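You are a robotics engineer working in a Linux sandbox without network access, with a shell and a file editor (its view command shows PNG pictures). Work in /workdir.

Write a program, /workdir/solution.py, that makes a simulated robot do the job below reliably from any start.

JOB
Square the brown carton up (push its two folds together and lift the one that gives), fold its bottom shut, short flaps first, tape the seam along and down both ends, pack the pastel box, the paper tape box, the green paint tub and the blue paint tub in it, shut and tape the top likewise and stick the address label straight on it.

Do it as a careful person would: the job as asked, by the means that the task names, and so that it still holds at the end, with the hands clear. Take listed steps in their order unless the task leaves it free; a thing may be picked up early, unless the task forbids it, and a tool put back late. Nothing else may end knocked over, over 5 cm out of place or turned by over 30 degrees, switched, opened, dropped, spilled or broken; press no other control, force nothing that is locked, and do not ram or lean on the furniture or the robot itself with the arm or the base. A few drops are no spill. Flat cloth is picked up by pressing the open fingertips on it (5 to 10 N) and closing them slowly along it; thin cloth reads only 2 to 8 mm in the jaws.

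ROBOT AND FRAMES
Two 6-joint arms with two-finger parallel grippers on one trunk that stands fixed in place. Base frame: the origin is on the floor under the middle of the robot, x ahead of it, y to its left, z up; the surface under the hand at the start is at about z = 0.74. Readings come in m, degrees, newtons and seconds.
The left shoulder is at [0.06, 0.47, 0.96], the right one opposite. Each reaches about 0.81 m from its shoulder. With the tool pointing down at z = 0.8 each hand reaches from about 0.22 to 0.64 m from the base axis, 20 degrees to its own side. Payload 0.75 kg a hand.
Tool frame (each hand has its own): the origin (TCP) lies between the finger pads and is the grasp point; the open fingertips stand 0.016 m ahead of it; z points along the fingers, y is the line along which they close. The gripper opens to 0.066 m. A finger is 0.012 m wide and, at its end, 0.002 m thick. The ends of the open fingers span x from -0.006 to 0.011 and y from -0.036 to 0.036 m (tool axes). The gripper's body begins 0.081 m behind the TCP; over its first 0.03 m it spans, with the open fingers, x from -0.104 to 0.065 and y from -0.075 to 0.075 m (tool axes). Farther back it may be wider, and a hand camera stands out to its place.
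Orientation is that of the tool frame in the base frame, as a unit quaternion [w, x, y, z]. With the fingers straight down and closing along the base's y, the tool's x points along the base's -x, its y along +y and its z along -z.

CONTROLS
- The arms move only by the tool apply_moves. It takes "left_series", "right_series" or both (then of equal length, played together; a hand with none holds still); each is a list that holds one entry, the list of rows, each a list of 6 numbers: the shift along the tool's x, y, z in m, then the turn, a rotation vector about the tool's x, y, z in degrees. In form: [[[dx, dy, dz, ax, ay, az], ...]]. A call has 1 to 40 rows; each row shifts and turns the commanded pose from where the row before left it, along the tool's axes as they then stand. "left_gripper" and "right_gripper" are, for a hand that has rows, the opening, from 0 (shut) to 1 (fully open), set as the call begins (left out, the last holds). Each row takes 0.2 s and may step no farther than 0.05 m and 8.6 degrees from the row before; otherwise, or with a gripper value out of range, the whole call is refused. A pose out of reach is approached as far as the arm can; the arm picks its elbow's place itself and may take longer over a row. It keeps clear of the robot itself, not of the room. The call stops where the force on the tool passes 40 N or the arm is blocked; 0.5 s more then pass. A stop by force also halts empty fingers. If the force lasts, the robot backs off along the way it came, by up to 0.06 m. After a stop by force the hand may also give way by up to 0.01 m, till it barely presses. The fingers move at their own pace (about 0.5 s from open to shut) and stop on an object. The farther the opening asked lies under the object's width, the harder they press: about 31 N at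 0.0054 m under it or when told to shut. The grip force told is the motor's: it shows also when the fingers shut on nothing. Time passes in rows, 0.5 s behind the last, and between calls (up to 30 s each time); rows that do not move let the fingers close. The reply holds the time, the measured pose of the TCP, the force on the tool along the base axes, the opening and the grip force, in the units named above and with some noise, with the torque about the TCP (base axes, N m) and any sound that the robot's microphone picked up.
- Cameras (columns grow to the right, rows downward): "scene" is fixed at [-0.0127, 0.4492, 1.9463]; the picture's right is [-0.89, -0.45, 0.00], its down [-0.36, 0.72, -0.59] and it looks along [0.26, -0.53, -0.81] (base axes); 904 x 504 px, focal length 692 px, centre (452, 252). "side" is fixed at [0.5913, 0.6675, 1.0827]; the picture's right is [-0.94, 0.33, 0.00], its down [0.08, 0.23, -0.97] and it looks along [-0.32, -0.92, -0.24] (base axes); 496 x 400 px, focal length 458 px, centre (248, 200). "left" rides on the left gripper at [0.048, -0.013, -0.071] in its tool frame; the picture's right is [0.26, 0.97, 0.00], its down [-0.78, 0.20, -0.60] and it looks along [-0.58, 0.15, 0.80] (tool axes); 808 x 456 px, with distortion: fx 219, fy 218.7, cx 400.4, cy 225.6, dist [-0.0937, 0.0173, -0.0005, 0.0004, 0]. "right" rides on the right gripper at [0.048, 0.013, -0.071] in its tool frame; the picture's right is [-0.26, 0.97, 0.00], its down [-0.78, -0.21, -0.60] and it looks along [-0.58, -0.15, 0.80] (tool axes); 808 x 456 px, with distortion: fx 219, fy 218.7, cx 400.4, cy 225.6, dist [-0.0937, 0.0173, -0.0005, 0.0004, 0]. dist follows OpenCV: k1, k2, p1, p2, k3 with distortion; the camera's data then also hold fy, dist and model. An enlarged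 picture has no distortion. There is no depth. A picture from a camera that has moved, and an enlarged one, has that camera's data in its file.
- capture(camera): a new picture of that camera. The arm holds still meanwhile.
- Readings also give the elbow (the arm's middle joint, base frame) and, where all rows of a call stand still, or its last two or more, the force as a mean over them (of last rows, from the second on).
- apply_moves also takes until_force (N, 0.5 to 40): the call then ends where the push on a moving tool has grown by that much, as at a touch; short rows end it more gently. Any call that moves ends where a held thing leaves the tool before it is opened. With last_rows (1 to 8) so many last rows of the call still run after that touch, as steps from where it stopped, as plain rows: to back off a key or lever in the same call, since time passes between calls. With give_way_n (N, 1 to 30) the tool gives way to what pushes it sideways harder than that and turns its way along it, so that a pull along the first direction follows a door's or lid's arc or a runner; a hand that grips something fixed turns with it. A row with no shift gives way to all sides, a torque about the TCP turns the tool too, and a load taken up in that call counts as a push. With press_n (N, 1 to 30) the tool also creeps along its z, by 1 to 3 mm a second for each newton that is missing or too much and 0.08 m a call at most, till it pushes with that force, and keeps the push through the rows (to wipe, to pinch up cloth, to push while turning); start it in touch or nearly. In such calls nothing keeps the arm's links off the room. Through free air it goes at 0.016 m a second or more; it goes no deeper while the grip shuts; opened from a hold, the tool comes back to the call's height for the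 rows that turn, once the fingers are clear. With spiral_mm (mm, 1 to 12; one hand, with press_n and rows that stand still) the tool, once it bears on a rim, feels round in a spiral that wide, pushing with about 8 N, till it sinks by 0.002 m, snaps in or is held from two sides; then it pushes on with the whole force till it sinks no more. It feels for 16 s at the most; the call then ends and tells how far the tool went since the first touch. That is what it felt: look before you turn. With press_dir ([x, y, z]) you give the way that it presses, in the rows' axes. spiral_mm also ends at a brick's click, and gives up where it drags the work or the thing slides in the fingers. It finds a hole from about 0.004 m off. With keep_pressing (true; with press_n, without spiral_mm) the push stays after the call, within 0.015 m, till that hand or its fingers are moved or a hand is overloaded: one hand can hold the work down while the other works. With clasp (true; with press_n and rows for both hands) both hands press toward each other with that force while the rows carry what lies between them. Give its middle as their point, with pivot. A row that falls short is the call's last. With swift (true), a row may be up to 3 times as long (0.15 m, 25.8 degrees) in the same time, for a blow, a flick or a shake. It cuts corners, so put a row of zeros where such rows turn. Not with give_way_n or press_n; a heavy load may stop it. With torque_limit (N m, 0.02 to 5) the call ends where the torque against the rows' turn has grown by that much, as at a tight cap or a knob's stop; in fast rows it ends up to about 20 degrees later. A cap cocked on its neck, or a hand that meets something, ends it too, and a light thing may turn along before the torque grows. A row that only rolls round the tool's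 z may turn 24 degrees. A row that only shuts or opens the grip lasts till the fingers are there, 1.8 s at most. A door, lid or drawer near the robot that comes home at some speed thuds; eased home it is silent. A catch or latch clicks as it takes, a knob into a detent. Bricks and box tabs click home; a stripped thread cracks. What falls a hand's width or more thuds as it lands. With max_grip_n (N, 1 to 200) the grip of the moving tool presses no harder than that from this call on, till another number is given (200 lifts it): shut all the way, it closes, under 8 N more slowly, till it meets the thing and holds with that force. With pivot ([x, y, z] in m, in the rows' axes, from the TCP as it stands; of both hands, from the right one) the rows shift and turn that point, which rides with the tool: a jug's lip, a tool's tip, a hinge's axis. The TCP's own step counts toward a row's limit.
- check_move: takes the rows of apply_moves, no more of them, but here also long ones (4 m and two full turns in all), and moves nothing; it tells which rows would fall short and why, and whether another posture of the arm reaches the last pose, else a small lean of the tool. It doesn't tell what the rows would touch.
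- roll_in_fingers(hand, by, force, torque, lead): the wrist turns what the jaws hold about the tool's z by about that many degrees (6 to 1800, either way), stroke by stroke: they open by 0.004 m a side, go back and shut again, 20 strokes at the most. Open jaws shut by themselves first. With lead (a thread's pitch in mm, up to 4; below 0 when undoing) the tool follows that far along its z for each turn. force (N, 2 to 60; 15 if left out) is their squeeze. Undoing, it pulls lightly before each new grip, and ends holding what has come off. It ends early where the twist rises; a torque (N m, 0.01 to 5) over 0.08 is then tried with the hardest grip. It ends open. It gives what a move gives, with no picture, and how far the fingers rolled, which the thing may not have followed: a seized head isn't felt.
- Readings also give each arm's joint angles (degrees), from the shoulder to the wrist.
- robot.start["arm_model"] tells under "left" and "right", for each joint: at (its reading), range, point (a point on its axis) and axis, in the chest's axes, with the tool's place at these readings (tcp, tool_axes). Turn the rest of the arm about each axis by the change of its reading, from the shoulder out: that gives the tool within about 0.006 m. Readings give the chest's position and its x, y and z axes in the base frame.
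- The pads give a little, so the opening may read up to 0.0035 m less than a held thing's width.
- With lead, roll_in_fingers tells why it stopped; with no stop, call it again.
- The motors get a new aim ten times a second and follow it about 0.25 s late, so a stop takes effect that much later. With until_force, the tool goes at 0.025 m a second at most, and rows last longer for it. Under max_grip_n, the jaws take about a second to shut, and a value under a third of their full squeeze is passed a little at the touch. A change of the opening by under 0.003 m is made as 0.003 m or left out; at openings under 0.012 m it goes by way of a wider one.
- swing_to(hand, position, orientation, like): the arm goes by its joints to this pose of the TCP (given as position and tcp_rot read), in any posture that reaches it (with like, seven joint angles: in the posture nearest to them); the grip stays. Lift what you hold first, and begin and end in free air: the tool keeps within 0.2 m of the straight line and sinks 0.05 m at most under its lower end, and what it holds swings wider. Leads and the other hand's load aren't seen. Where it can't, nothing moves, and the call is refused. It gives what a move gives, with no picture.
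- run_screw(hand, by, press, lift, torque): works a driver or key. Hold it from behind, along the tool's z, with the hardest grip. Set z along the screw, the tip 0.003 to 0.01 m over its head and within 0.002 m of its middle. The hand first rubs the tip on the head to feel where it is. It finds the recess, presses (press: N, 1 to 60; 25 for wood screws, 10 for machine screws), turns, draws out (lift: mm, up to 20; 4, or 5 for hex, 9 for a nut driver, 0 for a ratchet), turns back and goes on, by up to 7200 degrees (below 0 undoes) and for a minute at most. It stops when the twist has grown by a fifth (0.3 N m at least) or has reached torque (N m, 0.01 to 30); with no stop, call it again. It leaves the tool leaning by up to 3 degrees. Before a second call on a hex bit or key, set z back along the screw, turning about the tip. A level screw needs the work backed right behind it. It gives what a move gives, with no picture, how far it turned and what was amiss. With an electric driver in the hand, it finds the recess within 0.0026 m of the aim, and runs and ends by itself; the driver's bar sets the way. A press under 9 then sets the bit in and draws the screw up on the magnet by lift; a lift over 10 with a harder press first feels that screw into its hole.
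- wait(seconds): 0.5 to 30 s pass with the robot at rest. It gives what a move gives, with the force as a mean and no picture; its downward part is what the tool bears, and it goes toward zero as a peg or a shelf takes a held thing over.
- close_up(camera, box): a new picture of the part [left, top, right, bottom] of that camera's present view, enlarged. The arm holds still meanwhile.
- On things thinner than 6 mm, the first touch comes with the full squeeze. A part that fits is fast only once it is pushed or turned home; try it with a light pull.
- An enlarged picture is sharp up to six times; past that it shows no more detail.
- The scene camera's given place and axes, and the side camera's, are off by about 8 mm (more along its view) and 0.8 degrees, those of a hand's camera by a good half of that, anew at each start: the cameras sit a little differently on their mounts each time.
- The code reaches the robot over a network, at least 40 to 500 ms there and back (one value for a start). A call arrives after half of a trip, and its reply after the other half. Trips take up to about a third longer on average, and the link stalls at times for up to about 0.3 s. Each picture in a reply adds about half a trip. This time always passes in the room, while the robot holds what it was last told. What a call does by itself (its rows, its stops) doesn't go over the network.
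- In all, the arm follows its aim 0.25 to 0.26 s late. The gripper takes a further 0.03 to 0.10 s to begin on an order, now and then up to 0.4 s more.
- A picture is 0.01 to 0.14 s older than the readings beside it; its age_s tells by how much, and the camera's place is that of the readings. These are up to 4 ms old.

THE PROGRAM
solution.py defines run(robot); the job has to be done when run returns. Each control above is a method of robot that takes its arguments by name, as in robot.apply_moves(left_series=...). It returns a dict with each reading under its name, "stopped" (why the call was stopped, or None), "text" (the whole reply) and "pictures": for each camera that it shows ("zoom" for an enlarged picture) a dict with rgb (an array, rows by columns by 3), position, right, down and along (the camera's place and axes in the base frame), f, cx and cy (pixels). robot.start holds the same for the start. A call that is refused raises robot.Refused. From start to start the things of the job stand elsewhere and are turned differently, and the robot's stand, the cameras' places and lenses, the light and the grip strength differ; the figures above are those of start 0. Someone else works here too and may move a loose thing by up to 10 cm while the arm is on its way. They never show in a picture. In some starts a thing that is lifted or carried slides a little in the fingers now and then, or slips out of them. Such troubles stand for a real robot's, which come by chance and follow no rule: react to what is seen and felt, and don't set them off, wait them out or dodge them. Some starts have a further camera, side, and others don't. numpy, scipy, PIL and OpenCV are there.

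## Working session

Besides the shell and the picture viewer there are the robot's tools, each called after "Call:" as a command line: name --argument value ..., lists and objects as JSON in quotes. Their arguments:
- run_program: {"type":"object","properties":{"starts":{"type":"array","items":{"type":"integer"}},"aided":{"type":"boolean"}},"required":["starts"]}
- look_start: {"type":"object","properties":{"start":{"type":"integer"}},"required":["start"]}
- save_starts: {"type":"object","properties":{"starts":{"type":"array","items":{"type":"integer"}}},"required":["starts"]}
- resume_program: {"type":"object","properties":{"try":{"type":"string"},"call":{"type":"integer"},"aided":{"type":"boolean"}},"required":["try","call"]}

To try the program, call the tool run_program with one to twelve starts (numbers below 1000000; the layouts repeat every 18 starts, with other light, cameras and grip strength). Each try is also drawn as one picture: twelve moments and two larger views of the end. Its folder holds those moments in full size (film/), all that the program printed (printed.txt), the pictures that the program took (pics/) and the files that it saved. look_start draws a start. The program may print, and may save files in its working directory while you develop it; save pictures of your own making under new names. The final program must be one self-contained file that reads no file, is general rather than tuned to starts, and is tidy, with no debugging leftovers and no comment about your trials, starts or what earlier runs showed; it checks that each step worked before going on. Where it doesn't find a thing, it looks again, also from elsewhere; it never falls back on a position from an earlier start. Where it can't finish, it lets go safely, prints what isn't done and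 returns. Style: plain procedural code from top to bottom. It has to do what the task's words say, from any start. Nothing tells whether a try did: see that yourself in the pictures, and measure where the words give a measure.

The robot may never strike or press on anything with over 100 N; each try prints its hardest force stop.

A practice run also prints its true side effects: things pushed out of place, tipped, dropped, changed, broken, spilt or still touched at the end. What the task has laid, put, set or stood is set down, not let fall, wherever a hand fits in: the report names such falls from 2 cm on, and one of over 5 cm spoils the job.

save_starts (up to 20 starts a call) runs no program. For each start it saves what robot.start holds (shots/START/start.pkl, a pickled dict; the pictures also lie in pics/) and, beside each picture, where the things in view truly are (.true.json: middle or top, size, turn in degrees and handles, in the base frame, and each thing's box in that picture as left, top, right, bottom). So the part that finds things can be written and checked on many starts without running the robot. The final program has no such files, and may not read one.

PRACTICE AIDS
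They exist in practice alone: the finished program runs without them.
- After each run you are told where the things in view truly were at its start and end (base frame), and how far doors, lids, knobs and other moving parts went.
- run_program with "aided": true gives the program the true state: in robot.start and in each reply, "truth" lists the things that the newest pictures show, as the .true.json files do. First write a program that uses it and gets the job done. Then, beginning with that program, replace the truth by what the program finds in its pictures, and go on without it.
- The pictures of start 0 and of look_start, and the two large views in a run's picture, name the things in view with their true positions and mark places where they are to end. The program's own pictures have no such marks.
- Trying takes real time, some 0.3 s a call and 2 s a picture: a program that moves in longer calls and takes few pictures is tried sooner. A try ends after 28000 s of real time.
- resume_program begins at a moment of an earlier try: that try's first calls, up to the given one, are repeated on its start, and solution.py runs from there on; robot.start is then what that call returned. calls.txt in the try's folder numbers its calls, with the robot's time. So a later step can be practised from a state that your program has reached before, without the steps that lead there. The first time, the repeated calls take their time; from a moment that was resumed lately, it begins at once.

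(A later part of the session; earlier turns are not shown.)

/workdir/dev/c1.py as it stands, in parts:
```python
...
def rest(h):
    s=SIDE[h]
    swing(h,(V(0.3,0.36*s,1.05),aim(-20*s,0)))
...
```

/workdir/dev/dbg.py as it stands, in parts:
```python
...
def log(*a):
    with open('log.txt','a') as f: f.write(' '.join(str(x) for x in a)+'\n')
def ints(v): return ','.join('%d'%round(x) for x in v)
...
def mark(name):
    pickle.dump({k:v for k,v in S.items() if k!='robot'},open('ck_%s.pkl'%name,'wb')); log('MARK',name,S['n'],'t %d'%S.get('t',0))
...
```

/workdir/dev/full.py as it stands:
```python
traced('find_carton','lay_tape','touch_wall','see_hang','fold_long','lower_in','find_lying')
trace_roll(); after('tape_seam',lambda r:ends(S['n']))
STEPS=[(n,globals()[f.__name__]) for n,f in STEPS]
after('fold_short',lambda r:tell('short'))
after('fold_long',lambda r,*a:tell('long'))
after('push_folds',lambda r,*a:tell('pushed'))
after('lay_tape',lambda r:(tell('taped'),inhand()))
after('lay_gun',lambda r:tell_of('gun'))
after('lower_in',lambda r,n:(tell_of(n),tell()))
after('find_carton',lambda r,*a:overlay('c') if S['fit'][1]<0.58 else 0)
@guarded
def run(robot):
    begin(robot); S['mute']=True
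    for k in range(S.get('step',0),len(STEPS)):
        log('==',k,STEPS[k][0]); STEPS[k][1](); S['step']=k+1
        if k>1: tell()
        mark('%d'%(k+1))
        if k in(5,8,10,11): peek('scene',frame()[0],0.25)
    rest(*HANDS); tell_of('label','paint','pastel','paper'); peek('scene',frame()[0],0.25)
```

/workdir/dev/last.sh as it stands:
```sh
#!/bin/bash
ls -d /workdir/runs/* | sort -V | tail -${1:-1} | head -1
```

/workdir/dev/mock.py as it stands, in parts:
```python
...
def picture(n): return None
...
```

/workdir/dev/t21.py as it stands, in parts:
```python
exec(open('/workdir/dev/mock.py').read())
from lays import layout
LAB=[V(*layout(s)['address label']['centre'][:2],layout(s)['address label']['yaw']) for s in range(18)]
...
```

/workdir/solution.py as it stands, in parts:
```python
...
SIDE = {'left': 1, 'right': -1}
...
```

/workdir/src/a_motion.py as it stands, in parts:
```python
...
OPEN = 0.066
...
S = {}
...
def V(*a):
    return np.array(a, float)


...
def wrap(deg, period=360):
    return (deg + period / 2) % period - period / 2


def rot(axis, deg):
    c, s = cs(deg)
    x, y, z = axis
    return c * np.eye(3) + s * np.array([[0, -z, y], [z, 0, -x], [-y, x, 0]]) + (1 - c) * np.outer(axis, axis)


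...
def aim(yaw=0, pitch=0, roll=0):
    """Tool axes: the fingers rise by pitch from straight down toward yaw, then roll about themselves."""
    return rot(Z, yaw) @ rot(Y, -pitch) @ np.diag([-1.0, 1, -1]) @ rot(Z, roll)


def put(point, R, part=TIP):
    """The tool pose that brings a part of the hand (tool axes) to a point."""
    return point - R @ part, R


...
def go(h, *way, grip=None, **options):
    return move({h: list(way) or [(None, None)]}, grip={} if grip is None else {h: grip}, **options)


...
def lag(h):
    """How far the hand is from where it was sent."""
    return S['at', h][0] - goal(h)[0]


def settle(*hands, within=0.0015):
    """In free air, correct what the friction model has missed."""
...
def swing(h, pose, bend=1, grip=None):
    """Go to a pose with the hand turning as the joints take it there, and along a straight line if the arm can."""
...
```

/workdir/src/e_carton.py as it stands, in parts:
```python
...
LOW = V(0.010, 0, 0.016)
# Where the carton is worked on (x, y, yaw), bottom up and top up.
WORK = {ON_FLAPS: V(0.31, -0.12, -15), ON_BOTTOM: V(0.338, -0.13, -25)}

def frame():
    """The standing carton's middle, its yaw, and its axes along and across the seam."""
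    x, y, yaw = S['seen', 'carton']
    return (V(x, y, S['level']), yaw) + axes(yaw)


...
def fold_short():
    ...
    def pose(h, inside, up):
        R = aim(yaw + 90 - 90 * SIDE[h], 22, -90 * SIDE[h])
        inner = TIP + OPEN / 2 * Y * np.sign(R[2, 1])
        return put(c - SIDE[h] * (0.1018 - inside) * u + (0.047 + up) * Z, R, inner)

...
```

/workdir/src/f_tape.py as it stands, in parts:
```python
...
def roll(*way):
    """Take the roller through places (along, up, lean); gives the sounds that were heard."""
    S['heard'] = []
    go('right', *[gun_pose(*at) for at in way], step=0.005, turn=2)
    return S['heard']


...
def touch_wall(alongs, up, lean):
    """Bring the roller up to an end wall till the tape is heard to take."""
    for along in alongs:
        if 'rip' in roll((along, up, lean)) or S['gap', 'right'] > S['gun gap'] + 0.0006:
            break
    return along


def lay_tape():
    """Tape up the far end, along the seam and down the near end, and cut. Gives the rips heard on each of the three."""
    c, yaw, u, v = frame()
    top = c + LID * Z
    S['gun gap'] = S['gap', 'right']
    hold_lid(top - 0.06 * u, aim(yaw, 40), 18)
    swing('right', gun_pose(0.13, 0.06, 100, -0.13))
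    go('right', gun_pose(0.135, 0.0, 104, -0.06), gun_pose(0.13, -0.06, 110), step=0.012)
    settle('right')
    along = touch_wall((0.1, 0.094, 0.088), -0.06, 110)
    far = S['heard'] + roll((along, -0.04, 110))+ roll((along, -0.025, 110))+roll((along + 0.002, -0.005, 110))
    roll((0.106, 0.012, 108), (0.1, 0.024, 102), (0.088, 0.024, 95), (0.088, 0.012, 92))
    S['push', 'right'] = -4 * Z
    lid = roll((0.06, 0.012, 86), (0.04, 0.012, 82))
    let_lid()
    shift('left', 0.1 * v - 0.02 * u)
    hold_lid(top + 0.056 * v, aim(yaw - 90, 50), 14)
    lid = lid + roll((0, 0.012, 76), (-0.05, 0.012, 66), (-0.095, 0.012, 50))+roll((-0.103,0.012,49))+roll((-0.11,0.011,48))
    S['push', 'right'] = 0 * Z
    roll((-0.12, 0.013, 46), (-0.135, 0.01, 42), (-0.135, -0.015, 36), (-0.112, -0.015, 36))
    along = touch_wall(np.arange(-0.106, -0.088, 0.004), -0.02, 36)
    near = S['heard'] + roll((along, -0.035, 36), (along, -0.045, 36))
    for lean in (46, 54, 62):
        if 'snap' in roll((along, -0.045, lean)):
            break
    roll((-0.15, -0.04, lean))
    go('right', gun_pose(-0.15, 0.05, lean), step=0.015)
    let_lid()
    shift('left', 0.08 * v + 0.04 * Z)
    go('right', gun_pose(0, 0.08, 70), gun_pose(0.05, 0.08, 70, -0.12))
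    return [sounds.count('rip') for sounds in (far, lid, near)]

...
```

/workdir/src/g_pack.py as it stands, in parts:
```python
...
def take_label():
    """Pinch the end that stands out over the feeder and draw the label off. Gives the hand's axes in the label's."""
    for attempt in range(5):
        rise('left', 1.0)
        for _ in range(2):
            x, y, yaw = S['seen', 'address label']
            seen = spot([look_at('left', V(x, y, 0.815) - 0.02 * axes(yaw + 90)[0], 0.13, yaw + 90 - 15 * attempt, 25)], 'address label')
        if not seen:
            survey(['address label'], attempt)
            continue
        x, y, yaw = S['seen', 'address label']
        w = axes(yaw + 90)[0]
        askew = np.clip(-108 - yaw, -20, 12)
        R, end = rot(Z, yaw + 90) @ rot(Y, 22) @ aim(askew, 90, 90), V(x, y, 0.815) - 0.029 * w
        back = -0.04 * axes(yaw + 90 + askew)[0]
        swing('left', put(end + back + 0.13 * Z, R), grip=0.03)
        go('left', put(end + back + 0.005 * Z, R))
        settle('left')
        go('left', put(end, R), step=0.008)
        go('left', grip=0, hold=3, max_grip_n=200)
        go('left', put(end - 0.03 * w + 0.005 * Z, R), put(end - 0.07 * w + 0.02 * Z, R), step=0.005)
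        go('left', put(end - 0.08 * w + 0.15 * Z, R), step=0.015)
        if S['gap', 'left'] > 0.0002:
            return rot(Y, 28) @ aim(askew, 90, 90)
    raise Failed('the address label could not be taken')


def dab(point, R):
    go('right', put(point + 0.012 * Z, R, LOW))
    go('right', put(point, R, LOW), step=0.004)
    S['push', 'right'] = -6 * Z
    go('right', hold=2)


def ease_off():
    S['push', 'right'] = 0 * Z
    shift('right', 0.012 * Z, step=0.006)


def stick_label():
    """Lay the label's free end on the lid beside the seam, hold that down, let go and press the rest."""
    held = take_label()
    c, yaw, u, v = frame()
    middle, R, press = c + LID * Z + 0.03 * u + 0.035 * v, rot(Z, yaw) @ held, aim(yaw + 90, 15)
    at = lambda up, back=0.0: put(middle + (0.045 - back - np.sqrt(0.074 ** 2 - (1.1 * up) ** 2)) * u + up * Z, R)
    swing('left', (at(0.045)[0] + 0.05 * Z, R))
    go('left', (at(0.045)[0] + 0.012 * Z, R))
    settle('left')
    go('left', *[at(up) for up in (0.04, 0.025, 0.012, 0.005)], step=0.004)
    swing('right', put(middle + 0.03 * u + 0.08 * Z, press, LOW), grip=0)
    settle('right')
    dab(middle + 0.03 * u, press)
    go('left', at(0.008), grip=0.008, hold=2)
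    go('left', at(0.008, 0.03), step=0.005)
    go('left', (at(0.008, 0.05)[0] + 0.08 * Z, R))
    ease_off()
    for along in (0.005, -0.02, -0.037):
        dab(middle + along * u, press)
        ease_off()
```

```bash
cd /workdir; python3 - <<'E'
s=open('src/e_carton.py').read()
s=s.replace("R = aim(yaw + 90 - 90 * SIDE[h], 22, -90 * SIDE[h])\n        inner","R = aim(yaw + 90 - 90 * SIDE[h], 17, -90 * SIDE[h])\n        inner")
s=s.replace("V(0.338, -0.13, -25)","V(0.342, -0.13, -27)")
open('src/e_carton.py','w').write(s)
s=open('src/f_tape.py').read()
s=s.replace("""    along = touch_wall((0.1, 0.094, 0.088), -0.06, 110)
    far = S['heard'] + roll((along, -0.04, 110))+ roll((along, -0.025, 110))+roll((along + 0.002, -0.005, 110))
""","""    along=0.088; far=roll((along,-0.06,110))
    for up in (-0.052,-0.044,-0.036,-0.028,-0.02,-0.012,-0.005): far=far+roll((along,up,110))
""")
s=s.replace("""    near = S['heard'] + roll((along, -0.035, 36), (along, -0.045, 36))
""","""    near = S['heard']
    for up in (-0.025,-0.03,-0.035,-0.04,-0.045): near=near+roll((along,up,36))
""")
s=s.replace("for lean in (46, 54, 62)","for lean in (39,42,46, 54, 62)")
open('src/f_tape.py','w').write(s)
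s=open('src/g_pack.py').read()
s=s.replace("""        dab(middle + along * u, press)
        ease_off()
""","""        dab(middle + along * u, press)
        ease_off()
    rest('right', 'left')
""")
s=s.replace("""    go('left', *[at(up) for up in (0.04, 0.025, 0.012, 0.005)], step=0.004)
    swing('right', put(middle + 0.03 * u + 0.08 * Z, press, LOW), grip=0)
    settle('right')
""","""    swing('right', put(middle + 0.06 * u + 0.1 * Z, press, LOW), grip=OPEN)
    picture('right'); picture('left'); lab('air'); mark('L')
    go('left', *[at(up) for up in (0.04, 0.025, 0.012, 0.005)], step=0.004)
    picture('right'); lab('laid')
    go('right', put(middle + 0.03 * u + 0.05 * Z, press, LOW), grip=0)
    settle('right')
""")
s=s.replace("""        go('left', grip=0, hold=3, max_grip_n=200)
""","""        go('left', grip=0, hold=3, max_grip_n=200); log('label seen',ints(S['seen','address label']*V(1000,1000,1))); picture('left'); lab('pinched')
""")
s=s.replace("""        if S['gap', 'left'] > 0.0002:""","""        picture('left'); lab('off')
        if S['gap', 'left'] > 0.0002:""")
open('src/g_pack.py','w').write(s)
E
cat >> dev/dbg.py <<'E'
def lab(tag):
    t=S['truth'].get('address label'); p,R=S['at','left']; c,yaw,u,v=frame()
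    if t: log('%4d   label'%S['n'],tag,ints(V(*t['centre'])*1000),'yaw',t['yaw'],'tilt',t['tilt'],t.get('foot_top_z'),'in tool',ints(R.T@(V(*t['centre'])-p)*1000),'on box',ints(rot(Z,-yaw)@(V(*t['centre'])-c)*1000),'%.0f'%wrap(t['yaw']-yaw+90,180),'gap %.2f'%(S['gap','left']*1000),'lag',ints(lag('left')*1000))
E
sed -i "s/rest(\*HANDS); tell_of/picture('right'); lab('end'); rest(*HANDS); tell_of/" dev/full.py; python3 - <<'E'
s=open('/workdir/dev/t21.py').read()
if 'def lab' not in s: s=s.replace("from lays","def lab(*a):pass\nmark=log=lab\nfrom lays",1)
open('/workdir/dev/t21.py','w').write(s)
E
python3 dev/t21.py 2>&1 | sed -n '17,50p' | cut -c1-170; python3 dev/mk.py full 084_start7 9
```

```text
splay          l str 565 lim q2 22 q5 26 jump 20 z 787 | r str 387 lim q3 22 q5 23 jump 11 z 787
find_carton    l str 375 lim q3 63 q5 26 jump 0 z 953 | r str 227 lim q3 30 q5 49 jump 0 z 953
pack           l str 392 lim q5 38 q5 31 jump 6 z 979 | r str 566 lim q5 31 q5 34 jump 13 z 750 stand 4
pack           r str 570 lim q5 29 q5 35 jump 9 z 757 stand 14
pack           r str 498 lim q2 39 q5 44 jump 5 z 798
pack           r str 489 lim q5 40 q5 39 jump 5 z 798
find_carton    l str 384 lim q5 43 q5 26 jump 6 z 953 | r str 429 lim q3 30 q5 48 jump 7 z 953
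fold_short     l str 564 lim q2 22 q5 28 jump 6 z 801 stand 12 | r str 568 lim q5 28 q5 49 jump 12 z 801
find_carton    l str 555 lim q2 34 q5 26 jump 6 z 928 | r str 519 lim q3 30 q5 49 jump 10 z 928
fold_long      l str 562 lim q2 14 q5 31 jump 6 z 841 | r str 249 lim q6 13 q5 22 jump 15 z 841
find_carton    l str 547 lim q2 31 q5 26 jump 6 z 953 | r str 229 lim q3 29 q5 28 jump 7 z 953
take_gun       r str 368 lim q6 25 q5 20 jump 7 z 749 WALL -658
find_carton    l str 375 lim q3 63 q5 26 jump 0 z 953
lay_tape       l str 568 lim q2 17 q5 29 jump 8 z 842 | r str 517 lim q6 36 q5 39 jump 7 z 916 WALL -653 pole 133
lay_gun        r str 402 lim q6 23 q5 19 jump 7 z 749 WALL -661
find_carton    l str 539 lim q2 33 q5 26 jump 7 z 940 | r str 327 lim q3 30 q5 46 jump 7 z 876 WALL -661
label 0        l str 570 lim q2 21 q5 17 jump 12 z 777 f 2 box 3 | r str 499 lim q3 35 q5 43 jump 8 z 843 box 5
label 1        l str 521 lim q2 28 q5 15 jump 11 z 777 f 2 box 4 | r str 499 lim q3 35 q5 43 jump 8 z 843 box 5
label 2        l str 586 lim q2 13 q5 15 jump 12 z 777 f 2 box 4 | r str 499 lim q3 35 q5 43 jump 8 z 843 box 5
label 3        l str 534 lim q4 18 q5 31 jump 10 z 780 kit -6 pil -3 f 6 box 6 stand 13 | r str 499 lim q3 35 q5 43 jump 8 z 843 box 5
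label 4        l str 542 lim q2 25 q5 17 jump 12 z 777 f 2 box 5 | r str 499 lim q3 35 q5 43 jump 8 z 843 box 5
label 5        l str 498 lim q2 28 q5 23 jump 10 z 779 kit -7 pil 15 f 3 box 5 | r str 499 lim q3 35 q5 43 jump 8 z 843 box 5
label 6        l str 529 lim q2 26 q5 20 jump 11 z 778 kit 14 f 2 box 5 | r str 499 lim q3 35 q5 43 jump 8 z 843 box 5
label 7        l str 572 lim q2 20 q5 15 jump 11 z 777 f 2 box 4 | r str 499 lim q3 35 q5 43 jump 8 z 843 box 5
label 8        l str 555 lim q4 15 q5 29 jump 11 z 778 kit -8 pil 2 f 5 box 3 stand 11 | r str 499 lim q3 35 q5 43 jump 8 z 843 box 5
label 9        l str 538 lim q2 26 q5 19 jump 11 z 778 kit 0 pil 0 f 2 box 5 | r str 499 lim q3 35 q5 43 jump 8 z 843 box 5
label 10       l str 585 lim q2 17 q5 15 jump 13 z 777 f 2 box 4 | r str 499 lim q3 35 q5 43 jump 8 z 843 box 5
label 11       l str 526 lim q2 27 q5 15 jump 11 z 777 f 2 box 4 | r str 499 lim q3 35 q5 43 jump 8 z 843 box 5
label 12       l str 502 lim q2 28 q5 26 jump 10 z 779 kit 12 f 3 box 6 | r str 499 lim q3 35 q5 43 jump 8 z 843 box 5
label 13       l str 523 lim q2 23 q5 31 jump 10 z 781 kit 13 f 5 box 7 stand 14 | r str 499 lim q3 35 q5 43 jump 8 z 843 box 5
label 14       l str 552 lim q2 23 q5 25 jump 10 z 779 f 3 box 6 | r str 499 lim q3 35 q5 43 jump 8 z 843 box 5
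label 15       l str 588 lim q2 18 q5 15 jump 13 z 777 f 2 box 4 | r str 499 lim q3 35 q5 43 jump 8 z 843 box 5
label 16       l str 527 lim q2 27 q5 15 jump 11 z 777 f 2 box 4 | r str 499 lim q3 35 q5 43 jump 8 z 843 box 5
label 17       l str 589 lim q2 16 q5 15 jump 14 z 777 f 2 box 4 | r str 499 lim q3 35 q5 43 jump 8 z 843 box 5
resume try 084_start7 call 444
```

Call:
resume_program --try "084_start7" --call 444 --aided true

```text
start 7: the program ran to its end; ended at 1531 s after 182 calls; force stops 1, the hardest at 40 N; side effects: none; picture: runs/085_start7/film.png
truly, at the start (base frame, m): brown carton middle [0.351, -0.136, 0.742], turned -66.0 degrees; pastel box middle [0.305, 0.077, 0.75], turned -4.0 degrees; brown carton inside top [0.311, -0.154, 0.813], turned -66.0 degrees; paper tape box middle [0.4, 0.196, 0.755], turned -26.0 degrees; green paint tub middle [0.51, -0.047, 0.76], turned -75.0 degrees; blue paint tub middle [0.429, 0.042, 0.76], turned 22.0 degrees; address label middle [0.535, 0.093, 0.815], turned -66.0 degrees; brown carton back wall middle [0.407, -0.264, 0.751], turned to 178.0 degrees (shut 90.0, open 0.0); brown carton back top flap middle [0.486, -0.23, 0.751], turned to 0.0 degrees (shut 90.0, open 0.0); brown carton back bottom flap middle [0.328, -0.299, 0.751], turned to 0.0 degrees (shut 90.0, open 0.0); brown carton front top flap middle [0.431, -0.102, 0.742], turned to 0.0 degrees (shut 90.0, open 0.0); brown carton left wall middle [0.339, -0.108, 0.748], turned to 2.0 degrees (shut 90.0, open 0.0); brown carton front bottom flap middle [0.272, -0.17, 0.742], turned to 0.0 degrees (shut 90.0, open 0.0); brown carton left top flap middle [0.415, -0.076, 0.748], turned to 0.0 degrees (shut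 90.0, open 0.0); blue tape gun middle [0.437, -0.494, 0.769], turned 4.0 degrees; brown carton left bottom flap middle [0.264, -0.141, 0.748], turned to 0.0 degrees (shut 90.0, open 0.0)
truly, at the end (base frame, m): brown carton middle [0.302, -0.209, 0.792], turned 156.0 degrees; pastel box middle [0.389, -0.15, 0.757], turned -110.0 degrees; paper tape box middle [0.331, -0.126, 0.758], turned -114.0 degrees; green paint tub middle [0.342, -0.102, 0.794], turned -52.0 degrees; blue paint tub middle [0.319, -0.151, 0.794], turned -28.0 degrees; address label middle [0.362, -0.123, 0.845], turned -114.0 degrees; orange brush pen cap middle [0.267, 0.33, 0.768], turned -90.0 degrees; brown carton front top flap middle [0.316, -0.176, 0.843], turned to 90.2 degrees (shut 90.0, open 0.0); green brush pen cap middle [0.267, 0.29, 0.768], turned -90.0 degrees; pen deck middle [0.357, 0.41, 0.756], turned -90.0 degrees; brown carton left top flap middle [0.389, -0.17, 0.839], turned to 90.0 degrees (shut 90.0, open 0.0); cap board middle [0.267, 0.41, 0.751], turned -90.0 degrees; deck rest middle [0.357, 0.41, 0.746], turned -90.0 degrees; pillar knob middle [0.472, 0.36, 0.765], turned -90.0 degrees; pillar knob middle [0.472, 0.3, 0.765], turned -90.0 degrees; brown carton right top flap middle [0.269, -0.114, 0.839], turned to 90.0 degrees (shut 90.0, open 0.0)
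truly, parts that move: brown carton back wall turns from 90 (shut) to 0 (open) degrees: 178 at the start, 92 to 178 on the way, 92 at the end; brown carton back top flap turns from 90 (shut) to 0 (open) degrees: 0 at the start, -80.5 to 90.3 on the way, 90.3 at the end; brown carton back bottom flap turns from 90 (shut) to 0 (open) degrees: 0 at the start, 0 to 90.4 on the way, 90 at the end; brown carton front top flap turns from 90 (shut) to 0 (open) degrees: 0 at the start, -80.4 to 90.3 on the way, 90.2 at the end; brown carton left wall turns from 90 (shut) to 0 (open) degrees: 2 at the start, 2 to 88 on the way, 88 at the end; brown carton front bottom flap turns from 90 (shut) to 0 (open) degrees: 0 at the start, 0 to 90.5 on the way, 90 at the end; brown carton left top flap turns from 90 (shut) to 0 (open) degrees: 0 at the start, 0 to 154.6 on the way, 90 at the end; brown carton left bottom flap turns from 90 (shut) to 0 (open) degrees: 0 at the start, 0 to 95.8 on the way, 89.7 at the end
```

```bash
cd /workdir; R=$(dev/last.sh); cut -c1-200 $R/log.txt; ls $R/pics | grep png | tail -12
```

```text
== 9 fold the top shut
 454 >> apply_moves stopped in row 3 (right hand): the held thing left the tool; the commanded pose is now the measured 
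 458 >> apply_moves stopped in row 1 (left hand): the held thing left the tool; the commanded pose is now the measured o
       B short 337,-136,792 yaw 155 tilt 90 lw 87.3 | B l90 r? f90 b90 | T l88 r86 f-47 b-47
 469   fit 0.68 334,-134 -25.3 94.3 -46.9 -46.1
 469 find_carton 95 -46.169 -> [-46.95, -46.132]
 481 fold_long -46.169 -> True
       B long 333,-146,792 yaw 155 tilt 90 lw 88.0 | B l90 r? f90 b90 | T l88 r88 f53 b38
 486   fit 0.79 330,-143 -25.2 93.2 54.2 39.8
 486 find_carton 95 52 -> [54.162, 39.782]
       B  333,-146,792 yaw 155 tilt 90 lw 88.0 | B l90 r? f90 b90 | T l88 r88 f53 b38
MARK 10 486 t 1216
== 10 tape the top
 489   match tape gun 0.67 432,-491,6 err -2,2,1
 496   fit 0.80 -60,-17 -0.0 50.6
 496 see_hang -> True
 499   fit 0.75 331,-144 -25.3 93.3 54.3 37.2
 499 find_carton 95 52 -> [54.269, 37.245]
 510    roll 88,-60,110 rip lag 8,-4,2 g 22.0
 511    roll 88,-52,110 rip lag 8,-4,0 g 22.0
 512    roll 88,-44,110  lag 8,-4,1 g 22.0
 513 >> apply_moves  heard: snap, rip
 513    roll 88,-36,110 snap rip lag 8,-4,-1 g 22.0
 514    roll 88,-28,110 rip lag 8,-4,1 g 22.0
 515    roll 88,-20,110  lag 7,-5,1 g 22.0
 516    roll 88,-12,110  lag 7,-4,3 g 22.0
 517    roll 88,-5,110 rip lag 7,-4,0 g 22.0
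 518    roll 88,12,92  lag -1,-1,3 g 21.7
 519    roll 40,12,82 rip rip rip lag 0,-2,1 g 21.7
 529    roll -95,12,50 rip rip rip rip rip rip rip lag 1,-2,-1 g 21.7
 530    roll -103,12,49  lag 1,-2,-1 g 21.7
 531    roll -110,11,48  lag -2,-3,-4 g 21.7
 532    roll -112,-15,36  lag -1,-2,-1 g 21.7
 533    roll -106,-20,36  lag -3,-3,-1 g 22.0
 534    roll -102,-20,36 rip lag -5,-4,-1 g 22.0
 534 touch_wall [-0.106, -0.102, -0.098, -0.094, -0.09] -0.02 36 -> -0.102
 535    roll -102,-25,36 rip lag -4,-4,-2 g 22.0
 536    roll -102,-30,36  lag -4,-4,-2 g 22.0
 537    roll -102,-35,36  lag -4,-3,-2 g 22.0
 538 >> apply_moves  heard: snap, rip
 538    roll -102,-40,36 snap rip lag -3,-4,-3 g 22.0
 539    roll -102,-45,36  lag -3,-4,-3 g 22.0
 540    roll -102,-45,39  lag -3,-3,-1 g 22.0
 541 >> apply_moves  heard: snap
 541    roll -102,-45,42 snap lag -2,-3,-1 g 22.0
 542    roll -150,-40,42  lag 2,-2,-2 g 22.0
 546 lay_tape -> [5, 10, 3]
       B taped 332,-145,792 yaw 155 tilt 90 lw 88.0 | B l90 r? f? b90 | T l90 r90 f90 b90
       gun in tool 47,-18,45 tilt 92 [0.905, 1.237]
       T blue tape gun 436,-494,769 yaw 4.0 tilt 0 [0.74, 0.798]
 558   fit 0.72 329,-142 -25.4 93.9 87.4 83.8
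 558 find_carton 95 90 -> [87.368, 83.781]
       B  332,-145,792 yaw 155 tilt 90 lw 88.0 | B l90 r? f90 b90 | T l90 r90 f90 b90
MARK 11 569 t 1433
== 11 stick the label on
label seen 532,97,-66
 582   label pinched 536,94,821 yaw -66.0 tilt 0 [0.815, 0.827] in tool 9,11,45 on box 86,302,29 49 gap 0.40 lag 1,0,7
 585   label off 459,61,948 yaw -66.0 tilt 30 [0.926, 0.969] in tool 8,-4,47 on box 30,239,156 49 gap 0.40 lag 0,1,-1
 588 >> apply_moves stopped in row 2 (left hand): the force on the tool passed its limit at 40 N (the readings are from 
 597   label air 435,-101,905 yaw -108.0 tilt 36 [0.877, 0.933] in tool 12,-4,45 on box 78,83,113 7 gap 0.40 lag -6,-3,0
MARK L 597 t 1476
 599   label laid 372,-129,863 yaw -116.0 tilt 25 [0.844, 0.882] in tool 12,1,44 on box 33,31,71 -1 gap 0.40 lag 2,-5,25
       B  ? yaw 156 tilt 90 lw -1.0 | B l? r? f? b? | T l90 r90 f90 b?
MARK 12 623 t 1530
 625   label end 362,-123,845 yaw -114.0 tilt 0 [0.844, 0.845] in tool -235,-427,190 on box 22,32,53 1 gap 66.10 lag 0,-3,-6
       T pastel box 389,-150,757 yaw -110.0 tilt 0 [0.747, 0.767]
       T paper tape box 331,-126,758 yaw -114.0 tilt 0 [0.743, 0.773]
       T green paint tub 342,-102,794 yaw -52.0 tilt 0 [0.773, 0.814]
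       T blue paint tub 319,-151,794 yaw -28.0 tilt 0 [0.773, 0.814]
       T address label 362,-123,845 yaw -114.0 tilt 0 [0.844, 0.845]
END call 626 t 1530
628_right.png
629_zoom.png
632_left.png
634_left.png
641_left.png
644_left.png
655_right.png
656_left.png
659_right.png
684_zoom.png
685_right.png
686_zoom.png
```

```bash
cd /workdir
python3 - <<'E'
from PIL import Image
import glob
R='/workdir/runs/085_start7/'
M=Image.new('RGB',(1616,1152))
for k,n in enumerate(('655_right','659_right','656_left','685_right')): M.paste(Image.open(R+'pics/'+n+'.png'),(k%2*808,k//2*456))
M.paste(Image.open(glob.glob(R+'ends*')[0]),(0,912)); M.paste(Image.open(R+'pics/684_zoom.png').resize((430,240)),(1050,912)); M.save('/workdir/pics/a.png')
E
```

```text
(no output)
```

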